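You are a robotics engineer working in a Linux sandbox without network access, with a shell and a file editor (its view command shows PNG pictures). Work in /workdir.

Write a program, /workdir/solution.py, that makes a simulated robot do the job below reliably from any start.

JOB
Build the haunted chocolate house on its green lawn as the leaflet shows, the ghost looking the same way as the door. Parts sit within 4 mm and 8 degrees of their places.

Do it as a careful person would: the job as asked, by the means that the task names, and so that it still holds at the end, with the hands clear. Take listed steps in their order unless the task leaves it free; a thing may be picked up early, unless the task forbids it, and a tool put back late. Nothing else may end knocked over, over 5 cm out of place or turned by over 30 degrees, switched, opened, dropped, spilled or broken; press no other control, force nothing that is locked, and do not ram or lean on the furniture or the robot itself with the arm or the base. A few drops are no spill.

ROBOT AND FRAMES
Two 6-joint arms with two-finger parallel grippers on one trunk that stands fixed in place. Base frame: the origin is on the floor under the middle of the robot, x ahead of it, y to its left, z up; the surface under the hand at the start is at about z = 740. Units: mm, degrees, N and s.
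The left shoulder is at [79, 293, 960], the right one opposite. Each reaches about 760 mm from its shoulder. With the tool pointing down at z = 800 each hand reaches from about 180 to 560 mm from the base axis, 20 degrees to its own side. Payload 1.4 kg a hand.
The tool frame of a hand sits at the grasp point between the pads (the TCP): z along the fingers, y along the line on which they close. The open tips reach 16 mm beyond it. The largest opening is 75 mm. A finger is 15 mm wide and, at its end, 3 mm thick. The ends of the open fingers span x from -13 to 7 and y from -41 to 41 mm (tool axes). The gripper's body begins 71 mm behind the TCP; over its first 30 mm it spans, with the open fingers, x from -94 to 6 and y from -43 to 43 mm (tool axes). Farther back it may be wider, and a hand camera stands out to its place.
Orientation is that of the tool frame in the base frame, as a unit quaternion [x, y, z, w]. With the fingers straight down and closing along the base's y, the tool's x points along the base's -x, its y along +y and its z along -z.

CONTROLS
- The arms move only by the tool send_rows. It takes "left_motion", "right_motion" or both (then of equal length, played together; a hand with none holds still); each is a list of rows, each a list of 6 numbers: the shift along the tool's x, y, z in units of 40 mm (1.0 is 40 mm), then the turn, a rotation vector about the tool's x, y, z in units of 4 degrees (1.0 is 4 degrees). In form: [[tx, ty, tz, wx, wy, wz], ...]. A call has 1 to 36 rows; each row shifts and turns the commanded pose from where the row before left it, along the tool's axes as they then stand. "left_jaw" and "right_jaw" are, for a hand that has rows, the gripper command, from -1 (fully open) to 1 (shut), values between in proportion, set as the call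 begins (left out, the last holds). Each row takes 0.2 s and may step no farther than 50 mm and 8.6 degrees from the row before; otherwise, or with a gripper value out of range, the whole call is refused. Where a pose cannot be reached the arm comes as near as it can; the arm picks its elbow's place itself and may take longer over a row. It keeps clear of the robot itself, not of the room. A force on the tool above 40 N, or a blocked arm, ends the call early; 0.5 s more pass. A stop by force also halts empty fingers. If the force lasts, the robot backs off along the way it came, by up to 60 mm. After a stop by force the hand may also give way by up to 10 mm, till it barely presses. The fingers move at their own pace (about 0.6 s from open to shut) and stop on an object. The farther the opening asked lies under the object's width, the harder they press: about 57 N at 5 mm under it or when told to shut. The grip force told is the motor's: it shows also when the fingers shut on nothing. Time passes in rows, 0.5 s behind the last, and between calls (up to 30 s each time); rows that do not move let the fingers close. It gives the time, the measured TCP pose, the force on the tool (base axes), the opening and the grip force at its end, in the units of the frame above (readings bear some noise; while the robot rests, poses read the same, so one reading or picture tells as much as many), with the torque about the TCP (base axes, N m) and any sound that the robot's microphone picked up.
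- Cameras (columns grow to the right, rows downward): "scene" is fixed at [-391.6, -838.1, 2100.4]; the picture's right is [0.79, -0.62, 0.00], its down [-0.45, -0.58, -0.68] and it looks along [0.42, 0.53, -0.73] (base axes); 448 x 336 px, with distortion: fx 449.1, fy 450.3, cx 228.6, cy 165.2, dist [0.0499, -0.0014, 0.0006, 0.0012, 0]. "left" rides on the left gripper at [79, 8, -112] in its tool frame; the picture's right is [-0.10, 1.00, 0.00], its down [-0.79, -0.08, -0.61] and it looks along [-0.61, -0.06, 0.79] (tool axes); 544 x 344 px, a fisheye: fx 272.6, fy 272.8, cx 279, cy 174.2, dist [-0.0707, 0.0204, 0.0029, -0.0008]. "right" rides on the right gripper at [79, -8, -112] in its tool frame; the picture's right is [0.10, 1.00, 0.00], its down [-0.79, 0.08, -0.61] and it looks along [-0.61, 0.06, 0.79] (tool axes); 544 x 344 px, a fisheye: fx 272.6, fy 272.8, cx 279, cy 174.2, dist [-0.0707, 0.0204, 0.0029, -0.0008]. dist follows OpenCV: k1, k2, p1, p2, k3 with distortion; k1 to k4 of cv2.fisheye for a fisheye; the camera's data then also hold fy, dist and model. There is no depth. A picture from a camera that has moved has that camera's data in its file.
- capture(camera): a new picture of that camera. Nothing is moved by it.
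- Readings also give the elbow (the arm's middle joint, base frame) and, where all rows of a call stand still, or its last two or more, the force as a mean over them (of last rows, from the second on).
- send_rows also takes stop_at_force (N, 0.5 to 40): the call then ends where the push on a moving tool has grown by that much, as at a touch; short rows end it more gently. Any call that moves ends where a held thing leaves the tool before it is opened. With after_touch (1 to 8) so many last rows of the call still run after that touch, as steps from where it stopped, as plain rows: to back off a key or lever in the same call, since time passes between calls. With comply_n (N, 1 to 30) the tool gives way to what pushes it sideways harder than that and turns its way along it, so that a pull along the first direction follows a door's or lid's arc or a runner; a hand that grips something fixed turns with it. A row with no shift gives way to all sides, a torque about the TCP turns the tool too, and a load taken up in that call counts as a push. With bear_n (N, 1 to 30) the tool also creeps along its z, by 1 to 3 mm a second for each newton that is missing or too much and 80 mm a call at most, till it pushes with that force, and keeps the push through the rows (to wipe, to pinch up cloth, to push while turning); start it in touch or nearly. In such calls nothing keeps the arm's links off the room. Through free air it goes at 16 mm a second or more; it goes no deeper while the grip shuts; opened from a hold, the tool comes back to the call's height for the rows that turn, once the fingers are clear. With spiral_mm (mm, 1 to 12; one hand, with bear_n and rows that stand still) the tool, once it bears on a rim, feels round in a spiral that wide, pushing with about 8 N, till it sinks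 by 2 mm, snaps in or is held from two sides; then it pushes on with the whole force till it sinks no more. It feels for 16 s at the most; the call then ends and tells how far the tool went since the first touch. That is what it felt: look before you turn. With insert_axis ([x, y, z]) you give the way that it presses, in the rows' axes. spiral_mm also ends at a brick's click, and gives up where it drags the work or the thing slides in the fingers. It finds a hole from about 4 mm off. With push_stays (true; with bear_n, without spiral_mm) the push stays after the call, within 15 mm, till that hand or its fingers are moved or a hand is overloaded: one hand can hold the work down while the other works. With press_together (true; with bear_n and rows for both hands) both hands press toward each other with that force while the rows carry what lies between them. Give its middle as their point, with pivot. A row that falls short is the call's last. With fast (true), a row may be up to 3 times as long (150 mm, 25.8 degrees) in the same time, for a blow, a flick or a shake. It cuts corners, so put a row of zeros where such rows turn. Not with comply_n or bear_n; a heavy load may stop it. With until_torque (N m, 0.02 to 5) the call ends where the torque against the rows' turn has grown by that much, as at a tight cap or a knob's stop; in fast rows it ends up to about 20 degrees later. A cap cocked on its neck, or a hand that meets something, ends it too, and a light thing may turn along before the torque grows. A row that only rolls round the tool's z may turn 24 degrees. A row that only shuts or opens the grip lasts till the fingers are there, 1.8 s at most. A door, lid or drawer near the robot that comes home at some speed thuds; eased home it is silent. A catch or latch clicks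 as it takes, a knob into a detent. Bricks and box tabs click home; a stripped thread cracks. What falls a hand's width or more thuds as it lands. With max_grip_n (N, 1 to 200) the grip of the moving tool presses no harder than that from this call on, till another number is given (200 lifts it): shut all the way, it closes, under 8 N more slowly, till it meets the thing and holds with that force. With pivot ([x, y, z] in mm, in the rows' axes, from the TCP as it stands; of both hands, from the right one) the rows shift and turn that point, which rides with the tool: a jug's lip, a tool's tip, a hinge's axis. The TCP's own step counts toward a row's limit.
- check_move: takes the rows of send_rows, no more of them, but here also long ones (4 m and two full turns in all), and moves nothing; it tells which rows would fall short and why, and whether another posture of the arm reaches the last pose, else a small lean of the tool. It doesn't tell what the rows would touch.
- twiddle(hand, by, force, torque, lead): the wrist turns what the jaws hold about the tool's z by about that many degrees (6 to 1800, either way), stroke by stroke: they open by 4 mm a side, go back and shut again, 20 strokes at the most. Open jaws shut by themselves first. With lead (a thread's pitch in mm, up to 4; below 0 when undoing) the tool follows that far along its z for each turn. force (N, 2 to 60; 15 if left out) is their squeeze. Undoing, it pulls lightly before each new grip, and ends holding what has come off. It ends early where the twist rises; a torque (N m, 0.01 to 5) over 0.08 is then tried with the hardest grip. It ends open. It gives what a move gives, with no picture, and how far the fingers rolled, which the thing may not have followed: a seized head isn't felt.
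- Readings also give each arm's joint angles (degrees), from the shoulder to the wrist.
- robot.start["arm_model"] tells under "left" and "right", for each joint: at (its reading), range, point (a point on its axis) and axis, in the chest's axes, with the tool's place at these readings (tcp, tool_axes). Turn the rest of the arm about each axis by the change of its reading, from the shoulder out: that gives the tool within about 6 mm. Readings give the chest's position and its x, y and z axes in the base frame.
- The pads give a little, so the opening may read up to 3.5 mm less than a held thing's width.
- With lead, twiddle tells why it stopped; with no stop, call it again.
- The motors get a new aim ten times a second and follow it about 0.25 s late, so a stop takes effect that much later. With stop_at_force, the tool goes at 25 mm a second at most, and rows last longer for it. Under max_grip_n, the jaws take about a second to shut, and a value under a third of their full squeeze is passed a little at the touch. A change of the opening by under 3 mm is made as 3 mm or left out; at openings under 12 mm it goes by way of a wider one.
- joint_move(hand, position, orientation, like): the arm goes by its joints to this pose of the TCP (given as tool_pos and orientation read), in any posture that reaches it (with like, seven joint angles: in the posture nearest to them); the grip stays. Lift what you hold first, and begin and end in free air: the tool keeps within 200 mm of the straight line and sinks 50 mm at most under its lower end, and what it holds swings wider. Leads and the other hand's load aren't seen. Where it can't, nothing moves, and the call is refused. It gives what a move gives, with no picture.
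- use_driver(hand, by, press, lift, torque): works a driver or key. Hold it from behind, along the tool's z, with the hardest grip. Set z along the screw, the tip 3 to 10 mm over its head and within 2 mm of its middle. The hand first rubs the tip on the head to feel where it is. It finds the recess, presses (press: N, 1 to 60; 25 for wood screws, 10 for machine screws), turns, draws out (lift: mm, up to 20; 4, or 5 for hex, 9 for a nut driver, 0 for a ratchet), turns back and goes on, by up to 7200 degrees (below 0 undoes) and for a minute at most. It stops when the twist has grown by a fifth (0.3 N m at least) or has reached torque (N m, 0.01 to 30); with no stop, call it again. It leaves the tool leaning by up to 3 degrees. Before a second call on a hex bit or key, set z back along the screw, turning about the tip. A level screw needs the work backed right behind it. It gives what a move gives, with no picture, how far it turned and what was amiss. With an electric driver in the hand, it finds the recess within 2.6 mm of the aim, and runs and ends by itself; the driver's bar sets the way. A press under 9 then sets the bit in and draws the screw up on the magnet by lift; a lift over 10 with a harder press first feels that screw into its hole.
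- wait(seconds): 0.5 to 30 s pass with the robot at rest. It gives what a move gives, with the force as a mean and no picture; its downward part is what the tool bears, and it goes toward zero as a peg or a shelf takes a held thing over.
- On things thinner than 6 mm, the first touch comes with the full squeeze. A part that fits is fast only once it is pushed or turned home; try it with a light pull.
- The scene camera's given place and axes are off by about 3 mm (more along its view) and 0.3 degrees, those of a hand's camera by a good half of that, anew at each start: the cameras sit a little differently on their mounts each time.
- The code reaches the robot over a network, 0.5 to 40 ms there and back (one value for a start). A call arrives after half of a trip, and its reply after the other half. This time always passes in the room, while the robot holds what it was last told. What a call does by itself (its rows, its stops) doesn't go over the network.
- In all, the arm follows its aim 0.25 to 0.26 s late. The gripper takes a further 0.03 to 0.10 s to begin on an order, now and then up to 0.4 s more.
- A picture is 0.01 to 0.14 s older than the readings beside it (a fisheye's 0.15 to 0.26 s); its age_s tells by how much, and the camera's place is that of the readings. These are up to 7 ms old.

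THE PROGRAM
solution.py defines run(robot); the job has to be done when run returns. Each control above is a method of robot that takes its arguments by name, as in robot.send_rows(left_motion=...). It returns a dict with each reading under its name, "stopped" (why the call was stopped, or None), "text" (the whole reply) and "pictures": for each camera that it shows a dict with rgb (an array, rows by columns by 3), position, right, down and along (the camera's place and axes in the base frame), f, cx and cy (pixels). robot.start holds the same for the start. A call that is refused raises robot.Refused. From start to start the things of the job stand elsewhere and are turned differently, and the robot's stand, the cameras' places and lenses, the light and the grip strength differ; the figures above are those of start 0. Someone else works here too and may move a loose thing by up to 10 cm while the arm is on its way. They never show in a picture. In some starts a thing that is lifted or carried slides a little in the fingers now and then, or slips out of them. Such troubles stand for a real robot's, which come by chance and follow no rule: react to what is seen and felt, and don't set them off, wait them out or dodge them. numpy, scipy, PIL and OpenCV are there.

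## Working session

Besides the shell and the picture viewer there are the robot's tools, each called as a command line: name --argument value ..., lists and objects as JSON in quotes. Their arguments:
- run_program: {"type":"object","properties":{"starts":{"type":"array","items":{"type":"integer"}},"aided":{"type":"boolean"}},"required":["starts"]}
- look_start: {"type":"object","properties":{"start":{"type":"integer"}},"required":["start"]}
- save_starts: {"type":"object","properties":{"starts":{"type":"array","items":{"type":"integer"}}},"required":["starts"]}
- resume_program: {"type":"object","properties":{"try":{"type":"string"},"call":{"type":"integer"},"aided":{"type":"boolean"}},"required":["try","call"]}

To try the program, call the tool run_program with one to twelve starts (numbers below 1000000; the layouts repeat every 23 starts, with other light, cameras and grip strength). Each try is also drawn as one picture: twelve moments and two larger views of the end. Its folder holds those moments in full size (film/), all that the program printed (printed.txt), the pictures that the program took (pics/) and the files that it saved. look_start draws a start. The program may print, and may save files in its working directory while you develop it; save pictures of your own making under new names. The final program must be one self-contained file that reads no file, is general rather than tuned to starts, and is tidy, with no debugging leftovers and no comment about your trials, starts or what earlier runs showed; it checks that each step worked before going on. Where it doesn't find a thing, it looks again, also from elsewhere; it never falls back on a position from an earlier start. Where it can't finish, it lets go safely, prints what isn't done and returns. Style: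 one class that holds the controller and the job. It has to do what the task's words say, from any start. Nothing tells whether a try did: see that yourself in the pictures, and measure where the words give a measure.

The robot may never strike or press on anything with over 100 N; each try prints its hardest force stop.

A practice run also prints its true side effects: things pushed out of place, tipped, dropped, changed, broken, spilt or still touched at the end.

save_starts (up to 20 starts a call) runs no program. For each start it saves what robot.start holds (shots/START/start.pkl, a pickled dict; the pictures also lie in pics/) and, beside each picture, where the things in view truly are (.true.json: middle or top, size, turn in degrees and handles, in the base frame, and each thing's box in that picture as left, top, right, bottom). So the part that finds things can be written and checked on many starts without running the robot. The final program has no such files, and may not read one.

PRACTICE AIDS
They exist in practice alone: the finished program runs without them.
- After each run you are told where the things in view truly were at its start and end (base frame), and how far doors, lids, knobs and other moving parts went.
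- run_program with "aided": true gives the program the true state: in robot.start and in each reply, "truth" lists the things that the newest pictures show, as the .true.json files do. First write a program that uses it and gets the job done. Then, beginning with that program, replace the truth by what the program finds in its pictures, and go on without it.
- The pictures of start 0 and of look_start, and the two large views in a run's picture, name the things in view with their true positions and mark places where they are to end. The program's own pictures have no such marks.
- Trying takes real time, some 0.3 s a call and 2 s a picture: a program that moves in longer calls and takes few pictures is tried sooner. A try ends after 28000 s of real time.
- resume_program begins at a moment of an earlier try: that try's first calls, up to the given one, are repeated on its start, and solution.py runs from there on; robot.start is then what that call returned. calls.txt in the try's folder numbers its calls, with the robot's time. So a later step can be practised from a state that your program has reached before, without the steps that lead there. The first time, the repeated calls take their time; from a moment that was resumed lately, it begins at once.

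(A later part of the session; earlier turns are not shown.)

```bash
cd /workdir && cat src/p2*
```

```text
# ---------------------------------------------------------------- the job

RACK = (('tombstone', -28, -96), ('tombstone', 28, -96), ('side wall', 0, -48), ('side wall', 0, 0),
        ('door gable', 0, 48), ('moon gable', 0, 96))
LOOSE = ('roof', 'tower', 'spire', 'ghost', 'pumpkin')
TRAYS = ('lawn', 'block')
ROUND = ('tower', 'spire', 'ghost', 'pumpkin')
WORK_AREA = (170, 800), (-520, 640)
LEAFLET_AREA = (620, 960), (-200, 480)
SURVEY = ((560, -330, -20), (330, -330, 20), (330, -60, 30), (580, -60, 20),
          (580, 170, -20), (330, 170, -30), (380, 430, 40), (580, 420, -10))
RESTS = {}

# The leaflet's steps: each part with its place (x, y, z, heading) on the lawn; the spire's is on the tower.
STEPS = (('side wall', (-76, 22, 6, 90)), ('side wall', (26, 22, 6, 90)), ('moon gable', (-25, 63, 6, 0)),
         ('door gable', (-25, -19, 6, 0)), ('roof', (-25, 22, 65.3, 0)), ('tower', (80, 32, 6, 0)),
         ('spire', (0, 0, 109, 0)), ('tombstone', (-54, -60, 6, 0)), ('tombstone', (-96, -60, 6, 0)),
         ('pumpkin', (28, -56, 6, 0)), ('ghost', (88, -48, 6, 0)))

# Half the width and the depth of each tab or peg.
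FOOT = {'side wall': (26, 10), 'moon gable': (40, 10), 'door gable': (40, 10), 'tombstone': (13, 10),
        'tower': (20, 10), 'spire': (13.5, 9), 'ghost': (14, 10), 'pumpkin': (11, 10)}

# Grasps: the grasp point, the hand's headings, the width between the pads and a cost.
FACES, EDGES, ALL_ROUND = (0, 180), (90, 270), range(0, 360, 15)
GRASPS = {
    'side wall': [((0, 0, 54), FACES, 8, 0), ((-14, 0, 54), FACES, 8, 0.6), ((14, 0, 54), FACES, 8, 0.6),
                  ((0, 0, 54), EDGES, 72, 4)],
    'moon gable': [((0, 0, 88), FACES, 8, 0)],
    'door gable': [((0, 0, 88), FACES, 8, 0)],
    'tombstone': [((0, 0, 38), FACES, 8, 0), ((0, 0, 47), FACES, 8, 0.7), ((0, 0, 33), EDGES, 30, 0.2)],
    'roof': [((0, 0, 81), EDGES, 19, 0), ((0, 0, 87), FACES, 19, 0.5)],
    'tower': [((0, 0, 100), ALL_ROUND, 40, 0)],
    'spire': [((0, 0, 22), ALL_ROUND, 46, 0)],
    'ghost': [((0, 0, 33), ALL_ROUND, 31, 0)],
    'pumpkin': [((0, 0, 31), ALL_ROUND, 39.5, 0)],
    'block': [((0, -24, 26), FACES, 39, 0)],
    'lawn': [((45.7, 32, 24), EDGES, 30.4, 0), ((-54, -39.5, 24), FACES, 32, 0)],
}
LEANS = range(-72, 73, 8)
OPEN, GRIP = 75.0, 30.0
RISE, DIP, FREE_AIR = 14.0, 5.0, 16.0
WAY_STEPS = np.array([0, 7, 15, 25, 36, 50, 65, 82, 100, 125])
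AROUND = turn(Z, np.arange(0, 360, 30))[:, :3, 0]
PARKED = np.array([-55.0, -15.0, 115.0, 80.0, 90.0, 0.0])
ROW = np.array([40, 40, 40, 4, 4, 4])

FACE = np.array([(-5.5, -13, 43), (5.5, -13, 43), (0, -14.7, 33)])
FACINGS = np.arange(-180, 180, 2.0)
DRIFT = np.array([1.3, 1.3, 1.8, 0.25, 0.25, 0.22])
OUTLINE_ERROR = np.diag(np.square([0.12, 0.12, 0.12, 0.1, 0.1, 0.1]))


def spread(*deviations):
    return np.diag(np.square(deviations, dtype=float))


class Builder:
    """Finds the parts, moves the arms and builds the house."""

    def __init__(self, robot):
        self.robot = robot
        self.reply = robot.start
        self.frames = []
        self.covariance = np.zeros((0, 0))
        self.arms = {hand: self.add_arm(hand) for hand in SIDE}
        self.busy = None
        self.things = []
        self.lawn, self.block, self.leaflet = (self.add_thing(kind) for kind in ('lawn', 'block', 'leaflet'))
        for kind, x, y in RACK:
            self.add_thing(kind, self.block, shift(x, y, 8), spread(0.4, 0.4, 0.1, 0.4, 0.1, 0.3))
        for kind in LOOSE:
            self.add_thing(kind)
        self.steps, self.block_home = [], None
        for kind, spot in STEPS:
            parts = [thing for thing in self.things if thing.kind == kind]
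            part = parts[sum(step[0].kind == kind for step in self.steps)]
            self.steps.append((part, self.steps[-1][0] if kind == 'spire' else self.lawn, spot))

    # ------------------------------------------------------------ what is known: a tree of uncertain frames

    def add_frame(self, parent, pose, covariance, **more):
        size = len(self.covariance)
        frame = Record(parent=parent, pose=pose, span=slice(size, size + 6), arm=None)
        vars(frame).update(more)
        self.covariance = np.pad(self.covariance, (0, 6))
        self.covariance[frame.span, frame.span] = covariance
        self.frames.append(frame)
        return frame

    def add_arm(self, hand):
        tool = self.read_tool(hand)
        arm = Record(hand=hand, command=tool, joints=arm_joints(hand, tool), offsets=np.zeros(6), held=None, grasp=None,
                     gap=self.reply[hand + '_finger_gap'], table=np.array([5.0, 0.26, -0.45], np.float32))
        arm.mount = between(tool, self.camera_pose(self.reply['pictures'][hand]))
        arm.base = self.add_frame(None, np.eye(4), spread(7, 5, 5, 0.4, 0.4, 0.3))
        arm.chain = self.add_frame(arm.base, np.eye(4), spread(*[2.2] * 6), arm=arm)
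        arm.flange = self.add_frame(arm.chain, np.eye(4), spread(3, 2.5, 4, 0.5, 0.5, 0.5))
        arm.tool = self.add_frame(arm.flange, np.eye(4), spread(*DRIFT))
        arm.camera = self.add_frame(arm.tool, arm.mount, spread(1, 1, 1.3, 0.15, 0.15, 0.15))
        return arm

    def add_thing(self, kind, parent=None, pose=None, covariance=0.0):
        thing = self.add_frame(parent, pose, covariance, kind=kind, number=len(self.things), shape=MODELS[kind],
                               support=0.0, shown=0, missed=False, face=np.zeros(len(FACINGS)))
        self.things.append(thing)
        return thing

    def read_tool(self, hand):
        pose = shift(*self.reply[hand + '_tool_pos'])
        pose[:3, :3] = Rotation.from_quat(self.reply[hand + '_orientation']).as_matrix()
        return pose

    @staticmethod
    def camera_pose(picture):
        pose = shift(*picture['position'])
        pose[:3, :3] = Rotation.from_matrix(np.array([picture[k] for k in ('right', 'down', 'along')]).T).as_matrix()
        return pose

    def locate(self, frame):
        """A frame's pose in the room, and the small step in the room's axes that each error gives it."""
        if frame is None:
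            return np.eye(4), np.zeros((6, len(self.covariance)))
        pose, rates = self.locate(frame.parent)
        if frame.arm:
            arm = frame.arm
            *joints, pose = pose @ np.array(arm_frames(arm.hand, arm.joints + arm.offsets))
            rates[:, frame.span] = np.transpose([adjoint(joint)[:, 3 + axis] for joint, axis in zip(joints, JOINT_AXES)])
            rates[:, frame.span] *= joint_signs(arm.hand)
        else:
            pose = pose @ frame.pose
            rates[:, frame.span] = adjoint(pose)
        return pose, rates

    def place(self, frame):
        if frame is None:
            return np.eye(4)
        own = arm_frames(frame.arm.hand, frame.arm.joints + frame.arm.offsets)[-1] if frame.arm else frame.pose
        return self.place(frame.parent) @ own

    def relative(self, base, frame):
        """A frame's pose in another, and the small step in its own axes that each error gives it."""
        (base_pose, base_rates), (pose, rates) = self.locate(base), self.locate(frame)
        return between(base_pose, pose), adjoint(np.linalg.inv(pose)) @ (rates - base_rates)

    def known(self, frame):
        return frame is None or (frame.pose is not None and self.known(frame.parent))

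    def family(self, thing):
        return [thing] + [member for child in self.things if child.parent is thing for member in self.family(child)]

    def correct(self, errors):
        for frame in self.frames:
            if frame.arm:
                frame.arm.offsets = frame.arm.offsets + errors[frame.span]
            elif frame.pose is not None and errors[frame.span].any():
                frame.pose = frame.pose @ as_pose(errors[frame.span])

    def remember(self):
        return ([(frame.parent, frame.pose) for frame in self.frames], [arm.offsets for arm in self.arms.values()],
                self.covariance.copy())

    def restore(self, memory):
        for frame, (parent, pose) in zip(self.frames, memory[0]):
            frame.parent, frame.pose = parent, pose
        for arm, offsets in zip(self.arms.values(), memory[1]):
            arm.offsets = offsets
        self.covariance = memory[2].copy()

    def loosen(self, frame, covariance):
        self.covariance[frame.span, frame.span] += covariance

    def reset(self, frame, parent, pose, covariance):
        frame.parent, frame.pose = parent, pose
        self.covariance[frame.span] = self.covariance[:, frame.span] = 0
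        self.loosen(frame, covariance)

    def hand_over(self, thing, parent):
        """Makes a thing move with another frame from now on."""
        thing.pose, rates = self.relative(parent, thing)
        thing.parent = parent
        change = np.eye(len(self.covariance))
        change[thing.span] = rates
        self.covariance = change @ self.covariance @ change.T

    def follow(self, arm, joints):
        """Takes new joint readings. The part of the arm's error that holds for one posture fades as the arm moves."""
        moved = length(joints - arm.joints)
        kept = np.exp(-moved / 60) * (0.7 + 0.3 * np.exp(-moved))
        arm.joints = joints
        arm.tool.pose = as_pose(kept * as_step(arm.tool.pose))
        self.covariance[arm.tool.span] *= kept
        self.covariance[:, arm.tool.span] *= kept
        self.loosen(arm.tool, spread(*DRIFT) * (1 - kept ** 2))

    # ------------------------------------------------------------ seeing

    def make_view(self, arm, picture):
        self.follow(arm, arm_joints(arm.hand, self.camera_pose(picture) @ np.linalg.inv(arm.mount)))
        rgb = picture['rgb'].astype(np.float32)
        view = Record(arm=arm, joints=arm.joints, lens=picture, rgb=rgb,
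                      gripper=model(*[(body, 'black') for body in gripper_bodies(arm.gap, 2.0)]))
        shade = shades(cv2.GaussianBlur(rgb, (0, 0), 0.8))
        view.table = self.table_shade(view, shade)
        shade -= view.table
        odds = np.stack([likeness(shade, colour) ** 7 / COLOUR_VOLUME[colour] for colour in COLOUR.values()])
        view.odds = odds / (odds.sum(0) + 2.0)
        return view

    def table_shade(self, view, shade):
        """The commonest light wooden shade where the table should show; it gives the picture's exposure and cast."""
        height, width = shade.shape[:2]
        pixels = np.stack(np.meshgrid(np.arange(4, width, 8), np.arange(4, height, 8)), -1).reshape(-1, 2)
        rays, camera = to_rays(view.lens, pixels), self.place(view.arm.camera)
        heading = rays @ camera[:3, :3].T
        spots = camera[:3, 3] + heading * ((TABLE - camera[2, 3]) / np.minimum(heading[:, 2], -0.01))[:, None]
        values = shade[pixels[:, 1], pixels[:, 0]]
        bare = ((np.abs(spots[:, 0] - 450) < 250) & (np.abs(spots[:, 1]) < 650) & (rays[:, 2] > 0.55)
                & np.isinf(self.cast(view, rays)[0]) & (values[:, 1] > 0.05) & (values[:, 2] < -0.25) & (values[:, 0] > 4.3))
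        if bare.sum() >= 20:
            values = values[bare]
            alike = length((values[:, None, 1:] - values[:, 1:]) / (0.03, 0.05)) < 1
            values = values[alike[alike.sum(1).argmax()]]
            view.arm.table = np.r_[np.percentile(values[:, 0], 70), values[:, 1:].mean(0)].astype(np.float32)
        return view.arm.table

    def cast(self, view, rays):
        """The depth, the colour and the number of the thing that each ray meets first (-1: none, or the gripper)."""
        camera = self.place(view.arm.camera)
        depth, _ = first_hits(view.gripper, np.linalg.inv(view.arm.camera.pose), rays)
        colour, owner = np.where(np.isinf(depth), -1, COLOUR['black']), np.full(len(rays), -1)
        for number, thing in enumerate(self.things):
            if self.known(thing):
                reach, piece = first_hits(thing.shape, between(camera, self.place(thing)), rays)
                nearer = reach < depth
                depth[nearer], colour[nearer], owner[nearer] = reach[nearer], thing.shape.colours[piece[nearer]], number
        return depth, colour, owner

    def outline(self, view, things, spacing=4.0):
        """The points where the picture should show a border between two colours on these things."""
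        camera, parts = self.place(view.arm.camera), []
        for thing in things:
            pose = between(camera, self.place(thing))
            points, pixels, normals, piece = contour(thing.shape, pose, view.lens, spacing)
            wall = ((pixels - to_pixels(view.lens, apply(pose, points - [0, 0, 10]))) * normals).sum(1)
            parts.append((np.full(len(points), thing.number), points, pixels, normals, piece, wall,
                          thing.shape.colours[piece], length(apply(pose, points))))
        owner, points, pixels, normals, piece, wall, inner, depth = map(np.concatenate, zip(*parts))
        framed = ((pixels > 5) & (pixels < np.array(view.rgb.shape[1::-1]) - 6)).all(1) & (inner != COLOUR['wood'])
        framed &= length(pixels - (view.lens['cx'], view.lens['cy'])) < 268
        framed &= (inner != COLOUR['hole']) | (wall < 0.3) | (wall > 2.5)  # a sliver of a hole's wall blurs its rim
        line = Record(owner=owner, piece=piece, points=points, pixels=pixels, normals=normals, inner=inner, depth=depth)
        line = self.select(line, framed)
        probes = line.pixels + np.array([-2.0, 0.7, 2.5])[:, None, None] * line.normals
        depth, colour, owner = (values.reshape(3, -1) for values in self.cast(view, to_rays(view.lens, probes.reshape(-1, 2))))
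        line.outer = np.where(colour[2] == COLOUR['wood'], -1, colour[2])
        own = (owner[0] == line.owner) & (colour[0] == line.inner)
        free = ((colour[1:] != line.inner) & ((depth[1:] > line.depth - 3) | (owner[1:] == line.owner))).all(0)
        return self.select(line, own & free & (colour[1] == colour[2]) & (colour[2] != COLOUR['black']))

    @staticmethod
    def select(line, chosen):
        return Record(**{name: values[chosen] for name, values in vars(line).items()})

    def members(self, view, line):
        """For each thing on an outline: the thing, its points' places in the outline, its pose and its error rates."""
        for number in np.unique(line.owner):
            thing = self.things[number]
            yield (thing, line.owner == number, *self.relative(view.arm.camera, thing))

    def align(self, view, line):
        """Searches the likely errors, the most telling first, for those that lay an outline on its colours.

        Returns them with the match (up to 1).
        """
        line = self.select(line, np.unique(np.linspace(0, len(line.owner) - 1, 120).astype(int)))
        rates = np.zeros((len(line.owner), 2, len(self.covariance)))
        for _, own, pose, errors in self.members(view, line):
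            rates[own] = pixel_rates(view.lens, pose, line.points[own]) @ errors
        across = (rates * line.normals[..., None]).sum(1)
        sizes, shapes = np.linalg.eigh(across @ self.covariance @ across.T)
        sizes, shapes = np.sqrt(np.maximum(sizes[:-7:-1], 1e-9)), shapes[:, :-7:-1]
        modes = self.covariance @ across.T @ shapes / sizes
        moves, sizes = rates @ modes, sizes / np.sqrt(len(shapes))
        hollow = line.inner == COLOUR['hole']
        colour, normals = np.where(hollow, line.outer, line.inner), np.where(hollow[:, None], -line.normals, line.normals)
        height, width = view.rgb.shape[:2]

        def match(amounts, apart):
            pixels = line.pixels + np.einsum('pak,nk->npa', moves, amounts)
            total = 0
            for offset in (-apart, -apart / 2, apart / 2, apart):
                column, row = np.moveaxis(np.rint(pixels + offset * normals).astype(int), -1, 0)
                total = total - np.sign(offset) * view.odds[colour, row.clip(0, height - 1), column.clip(0, width - 1)]
            return total.mean(1) / 2 - 0.006 * (amounts ** 2).sum(1)

        amounts = np.zeros(len(sizes))
        rough = float(np.clip(1.5 * sizes[2], 3, 10))
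        for pair, apart, span in (([0, 1], rough, 3.3), ([2, 3], rough, 3.0), ([0, 1], 4, 1.0), ([4, 5], 3, 3.0),
                                  ([2, 3], 3, 1.0), ([0, 1], 3, 0.3)):
            counts = np.minimum(span * sizes[pair] / (apart / 3), 22).astype(int)
            trials = np.tile(amounts, ((2 * counts + 1).prod(), 1))
            trials[:, pair] += list(itertools.product(*(np.linspace(-span, span, 2 * n + 1) * (n > 0) for n in counts)))
            amounts = trials[match(trials, apart).argmax()]
        return modes @ amounts, match(amounts[None], 3)[0]

    def fit(self, view, things):
        """Updates everything with the edges of these things. Returns the share of their outline that was met."""
        for thing in things:
            thing.support, thing.shown = 0.0, 0
        line = self.outline(view, things)
        if len(line.owner) < 10:
            return None
        errors, _ = self.align(view, line)
        self.correct(errors)
        size = len(errors)
        for reach in (6, 3, 2):
            line = self.outline(view, things)
            if len(line.owner) < 10:
                return 0.0
            misses, quality = find_edges(view, line.pixels, line.normals, line.inner, line.outer, reach)
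            members = [(thing, own, (pixel_rates(view.lens, pose, line.points[own]) * line.normals[own, :, None]).sum(1), rates)
                       for thing, own, pose, rates in self.members(view, line)]
            left, change = misses.copy(), np.zeros(size)
            for tolerance in (reach / 2, reach / 3, reach / 5):
                weights = np.where(quality > 0.08, quality, 0) / (1 + (left / tolerance) ** 2) ** 2 / 0.35 ** 2
                information, pull = np.zeros((size, size)), np.zeros(size)
                for _, own, across, rates in members:
                    weighted = across.T * weights[own]
                    damping = np.linalg.inv(np.eye(6) + weighted @ across @ OUTLINE_ERROR)
                    information += rates.T @ damping @ weighted @ across @ rates
                    pull += rates.T @ damping @ weighted @ misses[own]
                after = np.linalg.solve(np.eye(size) + self.covariance @ information, self.covariance)
                change = after @ (pull + information @ errors) - errors
                for _, own, across, rates in members:
                    left[own] = misses[own] - across @ rates @ change
            self.correct(change)
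            errors = errors + change
        self.covariance = (after + after.T) / 2
        met = (quality > 0.12) & (np.abs(left) < 1.0)
        for thing, own, _, _ in members:
            thing.support, thing.shown = met[own].mean(), own.sum()
        view.fits = getattr(view, 'fits', []) + [(line, misses, quality, left)]
        return met.mean()

    def try_fit(self, view, thing, enough=0.5, slack=None):
        """Fits a thing and all that it carries; keeps the result only if enough of the outline is met."""
        memory = self.remember()
        if slack is not None:
            self.loosen(thing, slack)
        support = self.fit(view, self.family(thing))
        if support is None or support < enough:
            self.restore(memory)
        elif thing.kind == 'ghost':
            self.read_face(view, thing)
        return support

    def read_face(self, view, ghost):
        """Adds up, for every way that the ghost may look, how dark the places of its eyes and mouth are."""
        pose = between(self.place(view.arm.camera), self.place(ghost))
        spots = apply(turn(Z, FACINGS), FACE)
        outward = unit(spots * [1, 1, 0]) @ pose[:3, :3].T
        seen = apply(pose, spots)
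        depth, _, owner = self.cast(view, unit(seen).reshape(-1, 3))
        facing = -(unit(seen) * outward).sum(-1)
        weight = np.clip(4 * facing - 0.6, 0, 1) * (owner == ghost.number).reshape(facing.shape)
        bright = cv2.GaussianBlur(shades(view.rgb)[..., 0], (0, 0), max(0.5, 350 / length(pose[:3, 3])))
        above, centre, below = (sample(bright, to_pixels(view.lens, apply(pose, spots + [0, 0, z]))) for z in (5.5, 0, -5.5))
        pixels = to_pixels(view.lens, seen)
        weight *= ((pixels > 5) & (pixels < np.array(bright.shape[::-1]) - 6)).all(-1)
        ghost.face += (weight * (np.clip(np.minimum(above, below) - centre, 0, 0.8) - 0.04)).sum(1)

    def candidates(self, thing, views):
        """Poses on the table at which the thing's colours show in these views, the best first."""
        members = [(member.shape, between(self.place(thing), self.place(member))) for member in self.family(thing)]
        inside = np.vstack([apply(pose, (corners + corners.mean(0)) / 2) for shape, pose in members
                            for corners, colour in shape.pieces[:shape.bodies] if colour != 'wood'])
        corners = np.vstack([apply(pose, shape.corners) for shape, pose in members])
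        colours = sorted({colour for shape, _ in members for colour in shape.colours} - {COLOUR['wood']})
        thing.pose = None
        maps = []
        for view in views:
            self.follow(view.arm, view.joints)
            rows, columns = np.mgrid[1:view.rgb.shape[0]:3, 1:view.rgb.shape[1]:3]
            pixels = np.c_[columns.ravel(), rows.ravel()]
            _, colour, _ = self.cast(view, to_rays(view.lens, pixels))
            bare = ((colour < 0) & (length(pixels - (view.lens['cx'], view.lens['cy'])) < 268)).reshape(rows.shape)
            odds = cv2.blur(view.odds[colours].sum(0), (3, 3))[rows, columns]
            maps.append((np.linalg.inv(self.place(view.arm.camera)), view.lens, np.pad(np.dstack([odds * bare, bare]),
                                                                                       ((1, 1), (1, 1), (0, 0)))))
        found = []
        for rest in RESTS.get(thing.kind, [np.eye(4)]):
            inner, outer = apply(rest, inside), apply(rest, corners)
            inner = inner[np.linspace(0, len(inner) - 1, 16).astype(int)]
            outer = outer[(outer @ AROUND.T).argmax(0)]
            outer = outer * [1, 1, 0] + [0, 0, inner[:, 2].mean()] + AROUND * (8 + 0.2 * (outer * AROUND).sum(1))[:, None]
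            stride = 0.22 * np.ptp(outer[:, :2], axis=0).min() if thing.kind in ROUND else 0.12 * np.ptp(outer[:, :2], axis=0).min()
            area = LEAFLET_AREA if thing is self.leaflet else WORK_AREA
            grid = np.stack(np.meshgrid(np.arange(*area[0], stride), np.arange(*area[1], stride), TABLE), -1).reshape(-1, 3)
            for yaw in self.yaws(thing, rest, 30):
                points = (grid[:, None] + apply(turn(Z, yaw), np.vstack([inner, outer]))).astype(np.float32)
                total = sum(sample(image.astype(np.float32), (to_pixels(lens, apply(camera.astype(np.float32), points)) + 2) / 3)
                            for camera, lens, image in maps)
                within, without = total[:, :len(inner)].sum(1), total[:, len(inner):].sum(1)
                score = within[:, 0] / (within[:, 1] + 0.3 * len(inner)) - without[:, 0] / (without[:, 1] + 1)
                found += [(score[k], shift(*grid[k]) @ turn(Z, yaw), rest, stride) for k in np.argsort(-score)[:40]]
        best = []
        for score, stand, rest, stride in sorted(found, key=lambda entry: -entry[0]):
            if score > 0.08 and all(length((stand - other)[:3, 3]) > 3 * stride or rest is not other_rest
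                                    for other, other_rest, _ in best):
                best.append((stand, rest, stride))
        return best[:4]

    def yaws(self, thing, rest, step):
        if thing is self.leaflet:
            return np.arange(-120, -59, step)
        upright = rest[2, 2] > 0.99
        return np.arange(0, 1 if thing.kind in ROUND and upright else 180 if thing.kind == 'roof' and upright else 360, step)

    def suppose(self, thing, stand, rest, stride):
        """Puts a thing on the table in the mind, about a stride from where it may be."""
        spin = 0 if thing.kind in ROUND and rest[2, 2] > 0.99 else 7
        carry = adjoint(np.linalg.inv(rest))
        self.reset(thing, None, stand @ rest, carry @ spread(stride, stride, 0.3, 0.1, 0.1, spin) @ carry.T)
        thing.face = np.zeros(len(FACINGS))

    def seek(self, thing, views):
        """Finds a thing on the table in these views. It stays unknown unless its outline is met well."""
        thing.parent, thing.pose = None, np.eye(4)
        guesses = self.candidates(thing, views)
        blank, best = self.remember(), (0.0, None, None)
        for stand, rest, stride in guesses:
            self.suppose(thing, stand, rest, stride)
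            sizes = []
            for view in views:
                self.follow(view.arm, view.joints)
                sizes.append(len(self.outline(view, self.family(thing)).owner))
            ranked = [views[k] for k in np.argsort(sizes)[::-1] if sizes[k] >= 12]
            if not ranked:
                continue
            self.follow(ranked[0].arm, ranked[0].joints)
            matches = []
            for yaw in self.yaws(thing, rest, 15):
                self.suppose(thing, shift(*stand[:3, 3]) @ turn(Z, yaw), rest, stride)
                line = self.outline(ranked[0], self.family(thing), spacing=7.0)
                if len(line.owner) >= 6:
                    errors, match = self.align(ranked[0], line)
                    matches.append((match, thing.pose @ as_pose(errors[thing.span] * [1, 1, 0, 0, 0, 1]) if rest[2, 2] > 0.99
                                    else thing.pose))
            for _, pose in sorted(matches, key=lambda entry: -entry[0])[:3]:
                self.suppose(thing, pose @ np.linalg.inv(rest), rest, stride)
                met = shown = 0
                for view in ranked[:5]:
                    self.follow(view.arm, view.joints)
                    support = self.try_fit(view, thing, 0.55)
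                    count = sum(member.shown for member in self.family(thing))
                    met, shown = met + (support or 0) * count, shown + count
                if met / (shown + 8) > best[0]:
                    best = met / (shown + 8), self.remember(), thing.face
                self.restore(blank)
            self.restore(blank)
            if best[0] > 0.7:
                break
        thing.trust = best[0]
        if best[0] > 0.5:
            self.restore(best[1])
            thing.face, thing.missed = best[2], False
        else:
            self.restore(blank)
        for arm in self.arms.values():
            self.follow(arm, arm_joints(arm.hand, self.read_tool(arm.hand)))
        return thing.pose is not None
```

```bash
cd /workdir && cat src/p3*
```

```text
    def look(self, arm):
        """Takes a picture and follows every thing that it should show. Notes those that are not where they were."""
        view = self.make_view(arm, self.robot.capture(camera=arm.hand)['pictures'][arm.hand])
        for thing in self.things:
            if thing.parent is None and thing.pose is not None or thing is arm.held:
                support = self.try_fit(view, thing)
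                if support is not None and support < 0.5:
                    support = self.try_fit(view, thing, 0.6, self.slack(thing))
                    thing.missed = (support or 0) < 0.3 and sum(member.shown for member in self.family(thing)) > 25
                elif support is not None:
                    thing.missed = False
        return view

    def slack(self, thing):
        """How a thing may have slid, on the table or between the fingers."""
        if thing.parent is None:
            axes = np.kron(np.eye(2), thing.pose[:3, :3].T)
            return axes @ spread(6, 6, 0, 0, 0, 0 if thing.kind in ROUND else 4) @ axes.T
        axes = adjoint(np.linalg.inv(thing.pose))
        return axes @ spread(5, 0.5, 5, 0.5, 8, 0.5) @ axes.T

    # ------------------------------------------------------------ planning

    def joints_for(self, arm, tools):
        """The joint readings at which the tool truly has these poses."""
        nominal = np.linalg.inv(arm.base.pose) @ tools @ np.linalg.inv(arm.flange.pose @ arm.tool.pose)
        return arm_joints(arm.hand, nominal) - arm.offsets

    def tool_at(self, arm, joints):
        return arm.base.pose @ arm_frames(arm.hand, joints + arm.offsets)[-1] @ arm.flange.pose @ arm.tool.pose

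    def obstacles(self, *without):
        """All that stands about, as models with their poses."""
        left_out = {member.number for thing in (*without, *(arm.held for arm in self.arms.values())) if thing
                    for member in self.family(thing)}
        found = [(LEAFLET_SPACE if thing is self.leaflet else thing.shape, self.place(thing))
                 for thing in self.things if self.known(thing) and thing.number not in left_out]
        if self.leaflet.pose is None:
            found.append((UNSEEN_LEAFLET, np.eye(4)))
        if self.lawn.pose is None or self.block.pose is None:
            found.append((UNSEEN_SPACE, np.eye(4)))
        return found + [(ROBOT_SLAB, np.eye(4))]

    def bulk(self, thing, pose):
        """A thing at a pose as obstacles to the fingers; they may reach into a tray's holes."""
        return [(member.shape, pose @ between(self.place(thing), self.place(member)))
                for member in self.family(thing) if member.kind not in TRAYS]

    @staticmethod
    def load(thing, pose):
        """Points on a thing that lies in the hand at this pose."""
        return apply(pose, SKINS[thing.kind]) if thing else np.zeros((0, 3))

    def clearance(self, arm, joints, gap, obstacles, load=np.zeros((0, 3))):
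        """The room left about the arm and its load in each of these postures."""
        frames = arm.base.pose @ np.array(arm_frames(arm.hand, joints + arm.offsets))
        elbow, bend, wrist = frames[2:5, :, :3, 3]
        links = np.stack([(elbow + bend) / 2, (elbow + 3 * bend) / 4, bend, wrist, wrist + 40 * frames[4, :, :3, 0]], 1)
        hand = np.vstack([HAND[:, :3] + HAND[:, 4:] * [0, gap / 2, 0], load])
        points = np.concatenate([links, apply(self.tool_at(arm, joints), hand)], 1)
        return (distances(obstacles, points) - np.r_[[42] * 5, HAND[:, 3], np.zeros(len(load))]).min(1)

    def way_out(self, arm, tool, gap, obstacles, load=np.zeros((0, 3)), upright=False):
        """The best straight way from a pose into free air, as its cost and its shift; None if there is none."""
        up, back = np.array([0, 0, 1.0]), -tool[:3, 2]
        aside = np.vstack([0.2 * AROUND[::3], 0.6 * AROUND])
        headings = unit(np.vstack([up, back, up + back, up + aside] if not upright else [up]))
        poses = np.tile(tool, (len(headings), len(WAY_STEPS), 1, 1))
        poses[..., :3, 3] += headings[:, None] * WAY_STEPS[:, None]
        joints = self.joints_for(arm, poses)
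        reached = np.minimum.accumulate(joint_room(joints), axis=1) > 1
        if not reached.any():
            return None
        clear = np.full(reached.shape, -FAR)
        clear[reached] = self.clearance(arm, joints[reached], gap, obstacles, load)
        ways = []
        for heading, room, postures in zip(headings, clear, joints):
            safe = np.minimum.accumulate(room) > min(room[0], 3) - 0.4
            for k in np.flatnonzero(safe & (room >= FREE_AIR) & (WAY_STEPS >= 35)):
                cost = (6 / (room[1:k + 1].clip(0, 12) + 1)).sum() / 5 + 1 - heading[2] + abs(WAY_STEPS[k] - 65) / 150
                ways.append((cost, heading * WAY_STEPS[k], postures[k]))
        for cost, way, posture in sorted(ways, key=lambda way: way[0])[:25]:
            if self.in_free_air(arm, posture, gap, obstacles, load):
                return cost, way
        return None

    def in_free_air(self, arm, posture, gap, obstacles, load):
        """Whether the shoulder can lift the hand clear of everything from here."""
        lifted = posture - np.outer([0, 2, 4, 7, 10, 14, 19], [0, 1, 0, 0, 0, 0])
        return self.clearance(arm, lifted, gap, obstacles, load).min() >= FREE_AIR - 2

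    def opening(self, arm, thing, pose, grasp):
        """The opening that leaves the fingers most room about a thing at this pose, and that room."""
        joints, others = self.joints_for(arm, pose @ grasp.pose)[None], self.obstacles(thing)
        own = self.bulk(thing, pose)
        gaps = np.minimum(grasp.width + np.array([6] if thing.kind in TRAYS else [24, 16, 10, 6]), OPEN)
        rooms = [min(self.clearance(arm, joints, gap, others)[0] - 1.5, self.clearance(arm, joints, gap, own)[0] + 0.5,
                     (gap - grasp.width) / 2) + gap / 100 for gap in gaps]
        if self.clearance(arm, joints, grasp.width, others)[0] < 2.5:
            return gaps[0], 0.0
        return gaps[np.argmax(rooms)], max(rooms)

    def berth(self, arm, thing, pose, grasp):
        """How a hand comes to a thing at this pose and leaves, empty and loaded; None if it can't."""
        tool = pose @ grasp.pose
        joint_margin = joint_room(self.joints_for(arm, tool))
        if not joint_margin > 2:
            return None
        gap, room = self.opening(arm, thing, pose, grasp)
        if room < 1.5:
            return None
        others, dragged = self.obstacles(thing), thing.kind in TRAYS
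        empty = self.way_out(arm, tool, gap, others + self.bulk(thing, pose), upright=dragged)
        loaded = empty if dragged else empty and self.way_out(arm, shift(z=RISE) @ tool, grasp.width, others,
                                                              self.load(thing, np.linalg.inv(grasp.pose)))
        if not loaded:
            return None
        return Record(gap=gap, empty=empty[1], loaded=loaded[1], cost=3 / room + 8 / joint_margin + empty[0] + loaded[0])

    @staticmethod
    def grasps(thing):
        return [Record(pose=shift(x, y, z) @ turn(Z, heading) @ turn(Y, lean) @ DOWN, width=width,
                       cost=cost + (lean / 35) ** 2)
                for (x, y, z), headings, width, cost in GRASPS[thing.kind] for heading in headings for lean in LEANS]

    def plan(self, thing, pose, goals, margin=3.0):
        """The best hand and grasp to take a thing from a pose to one of the goals; None if there is none."""
        grasps, options = self.grasps(thing), []
        poses = np.array([grasp.pose for grasp in grasps])
        for arm in self.arms.values():
            tools = np.array([pose, *goals])[:, None] @ poses
            rooms = np.minimum(*(joint_room(self.joints_for(arm, shift(z=z) @ tools)) for z in (0, 2 * RISE)))
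            for goal, k in zip(*np.nonzero(np.minimum(rooms[0], rooms[1:]) > margin)):
                cost = grasps[k].cost + 8 / rooms[0, k] + 8 / rooms[1 + goal, k] + 0.3 * (arm is not self.busy)
                options.append((cost, arm.hand, k, goal))
        berths, plans, tried = {}, [], set()
        for cost, hand, k, goal in sorted(options):
            arm, ends = self.arms[hand], []
            if len(plans) >= 6 or len(berths) > 400 or plans and len(berths) > 80:
                break
            if (hand, k) in tried:
                continue
            for end in (goals[goal], pose):
                key = hand, np.round(end @ poses[k], 1).tobytes()
                if key not in berths:
                    berths[key] = self.berth(arm, thing, end, grasps[k])
                if not berths[key]:
                    break
                ends.append(berths[key])
            else:
                tried.add((hand, k))
                plans.append(Record(arm=arm, thing=thing, grasp=grasps[k], start=ends[1],
                                    cost=grasps[k].cost + 0.3 * (arm is not self.busy) + ends[0].cost + ends[1].cost))
        return min(plans, key=lambda plan: plan.cost, default=None)

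    def route(self, arm, start, goal):
        """Postures from one in free air to another, over an arch as high as the things between them need."""
        obstacles, load = self.obstacles(), self.load(arm.held, arm.held and arm.held.pose)
        share = np.linspace(0, 1, 41)[:, None]
        weights = np.hstack([(1 - share) ** 3, 3 * share * (1 - share) ** 2, 3 * share ** 2 * (1 - share), share ** 3])
        best = -np.inf, None
        for first, second in ((0, 0), (10, 10), (22, 10), (10, 22), (22, 22), (36, 22), (22, 36), (36, 36), (55, 55)):
            path = weights @ [start, start - [0, first, 0, 0, 0, 0], goal - [0, second, 0, 0, 0, 0], goal]
            if joint_room(path[1:-1]).min() >= min(0, *joint_room(path[[0, -1]])):
                room = self.clearance(arm, path, arm.gap, obstacles, load)
                spots = self.tool_at(arm, path)[:, :3, 3]
                needed = np.minimum(*(min(room[end], FREE_AIR) - 3 + 0.12 * length(spots - spots[end]) for end in (0, -1)))
                spare = (room - needed.clip(max=25)).min()
                if spare >= 0:
                    return path
                best = max(best, (spare, path), key=lambda entry: entry[0])
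        if best[0] < -7:
            raise RuntimeError('there is no clear way')
        return best[1]

    # ------------------------------------------------------------ moving

    def play(self, arm, postures, gap=None, pressing=False, **options):
        """Sends one row for each posture, and takes the readings. Returns how far the tool trails, in its own axes."""
        poses = [arm.command, *arm_frames(arm.hand, np.array(postures))[-1]]
        rows = [(as_step(between(*pair)) / ROW).tolist() for pair in zip(poses, poses[1:])]
        if not np.isfinite(rows).all():
            raise RuntimeError('a pose is out of reach')
        if gap is not None:
            options[arm.hand + '_jaw'] = float(np.clip(1 - 2 * gap / OPEN, -1, 1))
        for first in range(0, len(rows), 36):
            self.reply = self.robot.send_rows(**{arm.hand + '_motion': rows[first:first + 36]}, **options)
            arm.command, arm.gap = poses[min(first + 36, len(rows))], self.reply[arm.hand + '_finger_gap']
            tool = self.read_tool(arm.hand)
            self.follow(arm, arm_joints(arm.hand, tool))
            lag = as_step(between(arm.command, tool))
            if self.reply['stopped'] or length(lag[:3]) > 25:
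                arm.command = tool
                raise RuntimeError('the arm was stopped')
        if not pressing:
            arm.command = arm.command @ as_pose(0.3 * lag)
        return lag

    def posture(self, arm):
        return arm_joints(arm.hand, arm.command)

    @staticmethod
    def paced(arm, path, speed=1.0):
        """Postures a row apart along a path, gentle at both ends. At speed 1 a row is 40 mm or 8 degrees."""
        if not np.isfinite(path).all():
            raise RuntimeError('a pose is out of reach')
        poses = arm_frames(arm.hand, path)[-1]
        steps = np.array([as_step(between(*pair)) for pair in zip(poses, poses[1:])])
        run = np.r_[0, np.cumsum(np.maximum(length(steps[:, :3]) / 40, length(steps[:, 3:]) / 8) + 1e-6)]
        for count in itertools.count(1):
            pace = np.minimum(np.minimum(np.arange(count), np.arange(count)[::-1]) + 1, 3) / 3
            if pace.sum() * speed >= run[-1]:
                return list(np.transpose([np.interp(np.cumsum(pace) / pace.sum() * run[-1], run, column)
                                          for column in path.T]))

    def straight(self, arm, start, end, speed):
        """Postures a row apart on the straight line between two poses of the tool."""
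        step = as_step(between(start, end))
        poses = np.array([start @ as_pose(share * step) for share in np.linspace(0, 1, 12)])
        return self.paced(arm, self.joints_for(arm, poses), speed)

    def slide(self, arm, tool, speed=0.5, **options):
        postures = self.straight(arm, self.tool_at(arm, self.posture(arm)), tool, speed)
        return self.play(arm, postures + postures[-1:], **options)

    def leave(self, arm):
        """Takes the hand, with what it holds, into free air."""
        load, start = self.load(arm.held, arm.held and arm.held.pose), self.posture(arm)
        obstacles, tool = self.obstacles(), self.tool_at(arm, start)
        if self.in_free_air(arm, start, arm.gap, obstacles, load):
            return
        raised = shift(z=RISE * (self.clearance(arm, start[None], arm.gap, obstacles, load)[0] < 1)) @ tool
        way = self.way_out(arm, raised, arm.gap, obstacles, load)
        end = shift(*(way[1] if way else unit([0, 0, 1] - tool[:3, 2]) * 30)) @ raised
        self.play(arm, self.straight(arm, tool, raised, 0.25) + self.straight(arm, raised, end, 0.5))

    def travel(self, arm, joints, gap=None):
        """Brings an arm to a posture in free air, with the other arm out of its way."""
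        if self.busy is not arm:
            idle, self.busy = self.arms[OTHER[arm.hand]], arm
            self.park(idle)
        self.leave(arm)
        postures = self.paced(arm, self.route(arm, self.posture(arm), joints))
        self.play(arm, postures + postures[-1:], gap)

    def park(self, arm):
        self.leave(arm)
        self.play(arm, self.paced(arm, self.route(arm, self.posture(arm), PARKED)))
```

```bash
cd /workdir && cat src/p4*
```

```text
    # ------------------------------------------------------------ looking about

    def look_at(self, spot, distance, heading=None, lean=0.0):
        """Takes a picture of a spot, if possible looking towards this heading. Returns None if no hand gets there."""
        options = []
        yaws, leans = (grid.ravel() for grid in np.meshgrid(np.arange(0, 360, 15.0), np.arange(-30, 46, 7.5)))
        for arm in self.arms.values():
            sight = apply(arm.mount, distance * unit(np.array([0, -0.27, 1])))[0]
            joints = self.joints_for(arm, shift(*spot) @ turn(Z, yaws) @ turn(Y, -leans) @ DOWN @ shift(*-sight))
            room = joint_room(joints)
            costs = 10 / room.clip(1) + np.abs(leans - lean) / 20 + length(joints - arm.joints) / 200
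            if heading is not None:
                costs += np.abs((yaws - heading + 180) % 360 - 180) / 30
            options += [(costs[k] + 0.6 * (arm is not self.busy) + 9 * bool(arm.held), arm, joints[k])
                        for k in np.flatnonzero(room > 4)]
        obstacles = self.obstacles()
        for _, arm, joints in sorted(options, key=lambda option: option[0]):
            if self.clearance(arm, joints[None], OPEN, obstacles, self.load(arm.held, arm.held and arm.held.pose))[0] > 26:
                self.travel(arm, joints, None if arm.held else OPEN)
                return self.look(arm)
        return None

    def survey(self):
        """Looks over the whole table, from other sides too while a thing is missing."""
        views = [self.make_view(arm, self.reply['pictures'][arm.hand]) for arm in self.arms.values()]
        wanted = [self.lawn, self.block, *(thing for thing in self.things if thing.kind in LOOSE), self.leaflet]
        for swing in (0, 50, -50):
            for x, y, heading in SURVEY:
                views.append(self.look_at((x, y, TABLE), 350, heading + swing, 15 * (x > 500)))
            views = [view for view in views if view]
            for thing in wanted:
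                if thing.pose is None:
                    self.seek(thing, views)
            if all(thing.pose is not None for thing in wanted[:-1]):
                return

    def find(self, thing, views=()):
        """Finds a thing that is not where it was: first near its last place, then all over the table."""
        views = list(views)
        spots = [] if thing.pose is None else [(*self.place(thing)[:2, 3], heading) for heading in (None, 60, -60)]
        if views and self.seek(thing, views):
            return
        thing.parent = thing.pose = None
        for x, y, heading in spots + [(x, y, heading + swing) for swing in (25, -25) for x, y, heading in SURVEY]:
            view = self.look_at((x, y, TABLE), 330, heading)
            if view:
                views = views[-2:] + [view]
                if self.seek(thing, views):
                    return
        raise RuntimeError(f'the {thing.kind} is not to be seen')

    def find_face(self, ghost):
        """Looks at the ghost from several sides till its face has shown well."""
        for swing in (0, 0, 120, -120, 60, -60, 180):
            if ghost.face.max() > 1.5:
                return
            pose = self.place(ghost)
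            front = pose @ turn(Z, FACINGS[ghost.face.argmax()] if ghost.face.max() > 0.2 else swing)
            self.look_at(pose[:3, 3] + [0, 0, 35], 190, np.degrees(np.arctan2(front[1, 1], front[0, 1])), 22)
            if ghost.missed:
                raise RuntimeError('the ghost is not where it was')

    # ------------------------------------------------------------ handling

    def root(self, thing):
        return thing if thing.parent is None else self.root(thing.parent)

    def nudged(self, thing):
        """Allows for a small shift of whatever a thing stands in."""
        if thing is not None:
            self.loosen(self.root(thing), spread(1, 1, 0, 0, 0, 0.5))

    def take(self, plan):
        """Goes to a thing step by step, making sure that it is still there, and grips it."""
        arm, thing, grasp, way = plan.arm, plan.thing, plan.grasp, plan.start.empty
        root, aimed = self.root(thing), self.place(thing) @ grasp.pose
        self.travel(arm, self.joints_for(arm, shift(*way) @ aimed), plan.start.gap)
        above = apply(self.place(thing), thing.shape.corners)[:, 2].max() + 23 - aimed[2, 3]
        brink, narrow = min(above / way[2], 0.8), plan.start.gap - grasp.width < 9
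        shares = [brink] * (4 if narrow else 1) + [0.0]
        while True:
            view = self.look(arm)
            if root.missed:
                self.find(root, [view])
                raise RuntimeError(f'the {root.kind} was moved')
            tool = self.place(thing) @ grasp.pose
            change, aimed = as_step(between(aimed, tool)), tool
            if length(change[:3]) > 14 or length(change[3:]) > 8:
                raise RuntimeError(f'the {root.kind} was moved')
            if not shares:
                break
            beside = between(shift(*(shares[0] * way)) @ tool, self.place(arm.tool))[:3, 3]
            if abs(beside[1]) < 0.6 and length(beside) < 4:
                shares = shares[-1:]
            lag = self.slide(arm, shift(*(shares.pop(0) * way)) @ tool, 0.4, pressing=not shares)
            if length(lag[:3]) > 5:
                raise RuntimeError(f'the fingers met the {thing.kind}')
        self.play(arm, [self.posture(arm)], 0.0, pressing=True, max_grip_n=GRIP)
        self.nudged(thing.parent)
        if not -4.5 < arm.gap - grasp.width < 3:
            self.play(arm, [self.posture(arm)], plan.start.gap, pressing=True)
            self.loosen(root, self.slack(root))
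            raise RuntimeError(f'the fingers missed the {thing.kind}')
        self.hand_over(thing, arm.tool)
        arm.held, arm.grasp = thing, grasp
        unsettled = as_step(thing.pose @ grasp.pose) * [1, 0, 1, 0, 1, thing.kind in ROUND]
        thing.pose = as_pose(unsettled) @ np.linalg.inv(grasp.pose)
        axes = adjoint(np.linalg.inv(thing.pose))
        self.loosen(thing, axes @ spread(0.6, 1.2, 0.6, 0.7, 0.7, 0.7) @ axes.T)

    def check_hold(self, arm):
        """Makes sure that the thing is still between the fingers."""
        thing = arm.held
        if arm.gap < arm.grasp.width - 5.5:
            self.hand_over(thing, None)
            arm.held, thing.missed = None, True
            raise RuntimeError(f'the {thing.kind} slipped out')

    def look_holding(self, arm):
        self.check_hold(arm)
        self.loosen(arm.held, self.slack(arm.held) / 50)
        return self.look(arm)

    def carry(self, arm, base, seats):
        """Brings the held thing over the best of its seats on a base (None: the table). Returns that seat."""
        thing = arm.held
        self.leave(arm)
        self.check_hold(arm)
        grasp = Record(pose=np.linalg.inv(thing.pose), width=arm.grasp.width)
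        berths = [(self.berth(arm, thing, self.place(base) @ seat, grasp), seat) for seat in seats]
        berth, seat = min((pair for pair in berths if pair[0]), key=lambda pair: pair[0].cost, default=(None, None))
        if not berth:
            raise RuntimeError(f'the hand can not bring the {thing.kind} to its place')
        self.travel(arm, self.joints_for(arm, shift(*berth.loaded) @ shift(z=RISE) @ self.place(base) @ seat @ grasp.pose))
        view = self.look_holding(arm)
        if base and self.root(base).missed:
            self.find(self.root(base), [view])
            raise RuntimeError('the lawn was moved')
        return seat

    def insert(self, arm, base, seat):
        """Dips one end of the tab or peg into its hole, leads it to the hole's side, rights it and lets it down."""
        thing = arm.held
        half, depth = FOOT[thing.kind]
        lean = np.degrees(np.arcsin(min(DIP / (2 * half), 0.2)))

        def tools(steps, way):
            """Poses of the tool for steps of the low end: along, across, height over the seat, lean."""
            return np.array([self.place(base) @ seat @ way @ shift(half + along, across, height) @ turn(Y, tilt)
                             @ shift(-half) @ way.T @ np.linalg.inv(thing.pose) for along, across, height, tilt in steps])

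        def ease(way):
            joints = self.joints_for(arm, tools([(-2, 0, depth + 3, lean), (2, 0, depth - 4, lean)], way))
            if not joint_room(joints).min() > 0:
                return -FAR
            return min(self.clearance(arm, joints, arm.gap, self.obstacles()).min(), 10) + min(joint_room(joints).min(), 10)

        closing = np.degrees(np.arctan2(-thing.pose[1, 0], thing.pose[1, 1])) if thing.kind in ROUND else 0
        way = max((turn(Z, closing + extra) for extra in (0, 180)), key=ease)
        for _ in range(2):
            hover = tools([(-2, 0, depth + 4, lean)], way)[0]
            if length(between(hover, self.place(arm.tool))[:3, 3]) > 2.5:
                self.slide(arm, hover, 0.4)
                self.look_holding(arm)
        wag = np.sin(np.arange(1, 19) * np.pi / 3) * np.linspace(1.2, 2.6, 18)
        steps = [(-2, across, height, lean) for across, height in zip(wag, np.linspace(depth + 2.5, depth - 4, 18))]
        steps += [(along, 0, depth - 4, lean) for along in (-0.5, 1, 2.5, 3)]
        steps += [(3, 0, depth - 4, tilt) for tilt in np.linspace(lean, 0, 5)[1:]]
        steps += [(2, 0, depth - 6, 0), (1, 0, depth - 8, 0), (0, 0, 0, 0), (0, 0, -2, 0), (0, 0, -2, 0)]
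        self.play(arm, self.joints_for(arm, tools(steps, way)), pressing=True)
        self.loosen(arm.tool, spread(2, 2, 2, 0.6, 0.6, 0.4))
        self.nudged(base)
        self.look_holding(arm)
        miss = between(self.place(base) @ seat, self.place(thing))
        if miss[2, 3] > 3:
            self.slide(arm, shift(z=RISE) @ self.place(arm.tool), 0.25)
            raise RuntimeError(f'the {thing.kind} did not go in')

    def set_down(self, arm, base, seat):
        """Lowers the held thing onto the table or, the roof, onto the gables."""
        for height in (RISE, -1.5):
            tool = shift(z=height) @ self.place(base) @ seat @ np.linalg.inv(arm.held.pose)
            self.slide(arm, tool, 0.4 if height > 0 else 0.1, pressing=height < 0)
            if height > 0:
                self.look_holding(arm)

    def let_go(self, arm, base):
        thing = arm.held
        gap, _ = self.opening(arm, thing, self.place(thing), Record(pose=np.linalg.inv(thing.pose), width=arm.grasp.width))
        self.play(arm, [self.posture(arm)], gap, pressing=True)
        self.hand_over(thing, base)
        arm.held = None
        if base:
            self.loosen(thing, spread(0.7, 0.7, 1.5, 1.5, 1, 0.7))
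        else:
            heading = np.degrees(np.arctan2(thing.pose[1, 0], thing.pose[0, 0]))
            self.suppose(thing, shift(*thing.pose[:2, 3], TABLE) @ turn(Z, heading), np.eye(4), 3.0)
        self.leave(arm)
        self.play(arm, [self.posture(arm)])
        self.look(arm)

    # ------------------------------------------------------------ the job

    @staticmethod
    def alike(thing, pose):
        """All poses in which a thing looks as it does in this one."""
        step = {'door gable': 360, 'ghost': 360}.get(thing.kind, 15 if thing.kind in ROUND else 180)
        return pose @ turn(Z, np.arange(0, 360, step))

    def seats(self, thing, spot):
        """All poses on its base in which a thing stands right."""
        facing = FACINGS[thing.face.argmax()] if thing.kind == 'ghost' else 0
        return self.alike(thing, shift(*spot[:3]) @ turn(Z, spot[3] - facing))

    def seated(self, thing, base, spot):
        if thing.parent is not base:
            return False
        for seat in self.seats(thing, spot):
            miss = between(seat, thing.pose)
            turned = as_step(miss)[3:] * [1, 1, thing.kind not in ROUND or thing.kind == 'ghost']
            if length(apply(miss, thing.shape.middle) - thing.shape.middle)[0] < 3 and length(turned) < 5:
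                return True
        return False

    def is_bare(self, thing, stands, margin):
        """Whether the table has room for a thing at all these poses."""
        sizes = thing.shape.corners.max(0)[:2] + margin
        grid = np.meshgrid(*(np.linspace(-size, size, int(size / 7) + 2) for size in sizes), 5.0)
        points = apply(np.array(stands), np.stack(grid, -1).reshape(-1, 3))
        return distances(self.obstacles(thing), points * [1, 1, 0] + [0, 0, TABLE + 5]).min() > 4.9

    def hand_on(self, thing, goals):
        """Sets a thing down on the table where a hand can take it on to one of its goals."""
        spots = sorted(itertools.product(range(260, 581, 40), range(-280, 321, 40)), key=lambda s: np.hypot(s[0] - 400, s[1]))
        for spot, heading in itertools.product(spots, {'roof': range(0, 180, 30), 'ghost': range(0, 360, 45)}.get(thing.kind, [0])):
            stands = self.alike(thing, shift(*spot, TABLE) @ turn(Z, heading))
            if self.is_bare(thing, stands[:1], 25) and self.plan(thing, stands[0], goals, 9):
                plan = self.plan(thing, self.place(thing), stands)
                if plan:
                    self.take(plan)
                    self.set_down(plan.arm, None, self.carry(plan.arm, None, stands))
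                    return self.let_go(plan.arm, None)
        raise RuntimeError(f'no hand can bring the {thing.kind} to its place')

    def block_can_slide(self, goal):
        step = as_step(between(self.block.pose, goal))
        return self.is_bare(self.block, [self.block.pose @ as_pose(share * step) for share in (0.3, 0.55, 0.8, 1)], 4)

    def drag_block(self, plan, goal):
        """Slides the block over the table by the web between two empty slots."""
        self.take(plan)
        tool = goal @ np.linalg.inv(self.block.pose)
        tool[2, 3] = self.place(plan.arm.tool)[2, 3]
        try:
            self.slide(plan.arm, tool, 0.25, pressing=True)
        finally:
            self.let_go(plan.arm, None)

    def draw_block_near(self, thing):
        """Slides the block as little as it takes to have this part and the gables within reach."""
        start = self.block.pose
        wanted = [(part, self.place(self.lawn) @ self.seats(part, spot)) for part, _, spot in self.steps
                  if part is thing or part.parent is self.block and 'gable' in part.kind]
        moves = itertools.product(range(0, -161, -20), (0, -25, 25, 50), (0, -12, 12, -24, 24, -36, 36))
        for x, y, heading in sorted(moves, key=lambda move: length(np.multiply(move, (1, 1, 2.5))))[1:]:
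            goal = shift(x, y) @ start @ turn(Z, heading)
            if not self.block_can_slide(goal):
                continue
            self.block.pose = goal
            served = all(self.plan(part, self.place(part), goals, 7) for part, goals in wanted)
            self.block.pose = start
            plan = served and self.plan(self.block, start, [goal])
            if plan:
                self.block_home = start if self.block_home is None else self.block_home
                return self.drag_block(plan, goal)
        raise RuntimeError(f'no hand can bring the {thing.kind} to its place')

    def put_block_back(self):
        if self.block_home is not None:
            miss = as_step(between(self.block_home, self.block.pose))
            if length(miss[:2]) > 25 or abs(miss[5]) > 15:
                plan = self.block_can_slide(self.block_home) and self.plan(self.block, self.block.pose, [self.block_home])
                if not plan:
                    raise RuntimeError('the block can not go back')
                self.drag_block(plan, self.block_home)
                return False
        return True

    def advance(self, thing, base, spot):
        """Does the next move that brings a thing nearer to its place."""
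        arm = next((arm for arm in self.arms.values() if arm.held is thing), None)
        if arm is None:
            for root in (self.root(thing), self.lawn):
                if root.pose is None or root.missed:
                    self.find(root)
            if thing.kind == 'ghost':
                self.find_face(thing)
            goals = self.place(base) @ self.seats(thing, spot)
            plan = self.plan(thing, self.place(thing), goals)
            if not plan:
                return self.draw_block_near(thing) if thing.parent is self.block else self.hand_on(thing, goals)
            self.take(plan)
            arm = plan.arm
        seat = self.carry(arm, base, self.seats(thing, spot))
        (self.insert if thing.kind in FOOT else self.set_down)(arm, base, seat)
        self.let_go(arm, base)

    def build(self):
        self.survey()
        for index, (thing, base, spot) in enumerate(self.steps):
            for _ in range(8):
                try:
                    if not self.seated(thing, base, spot):
                        self.advance(thing, base, spot)
                    elif thing.kind != 'door gable' or self.put_block_back():
                        break
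                except RuntimeError as trouble:
                    print(trouble)
            if not self.seated(thing, base, spot):
                print('Not done:', ', '.join(part.kind for part, _, _ in self.steps[index:]))
                break
        for arm in self.arms.values():
            self.park(arm)


def run(robot):
    Builder(robot).build()
```

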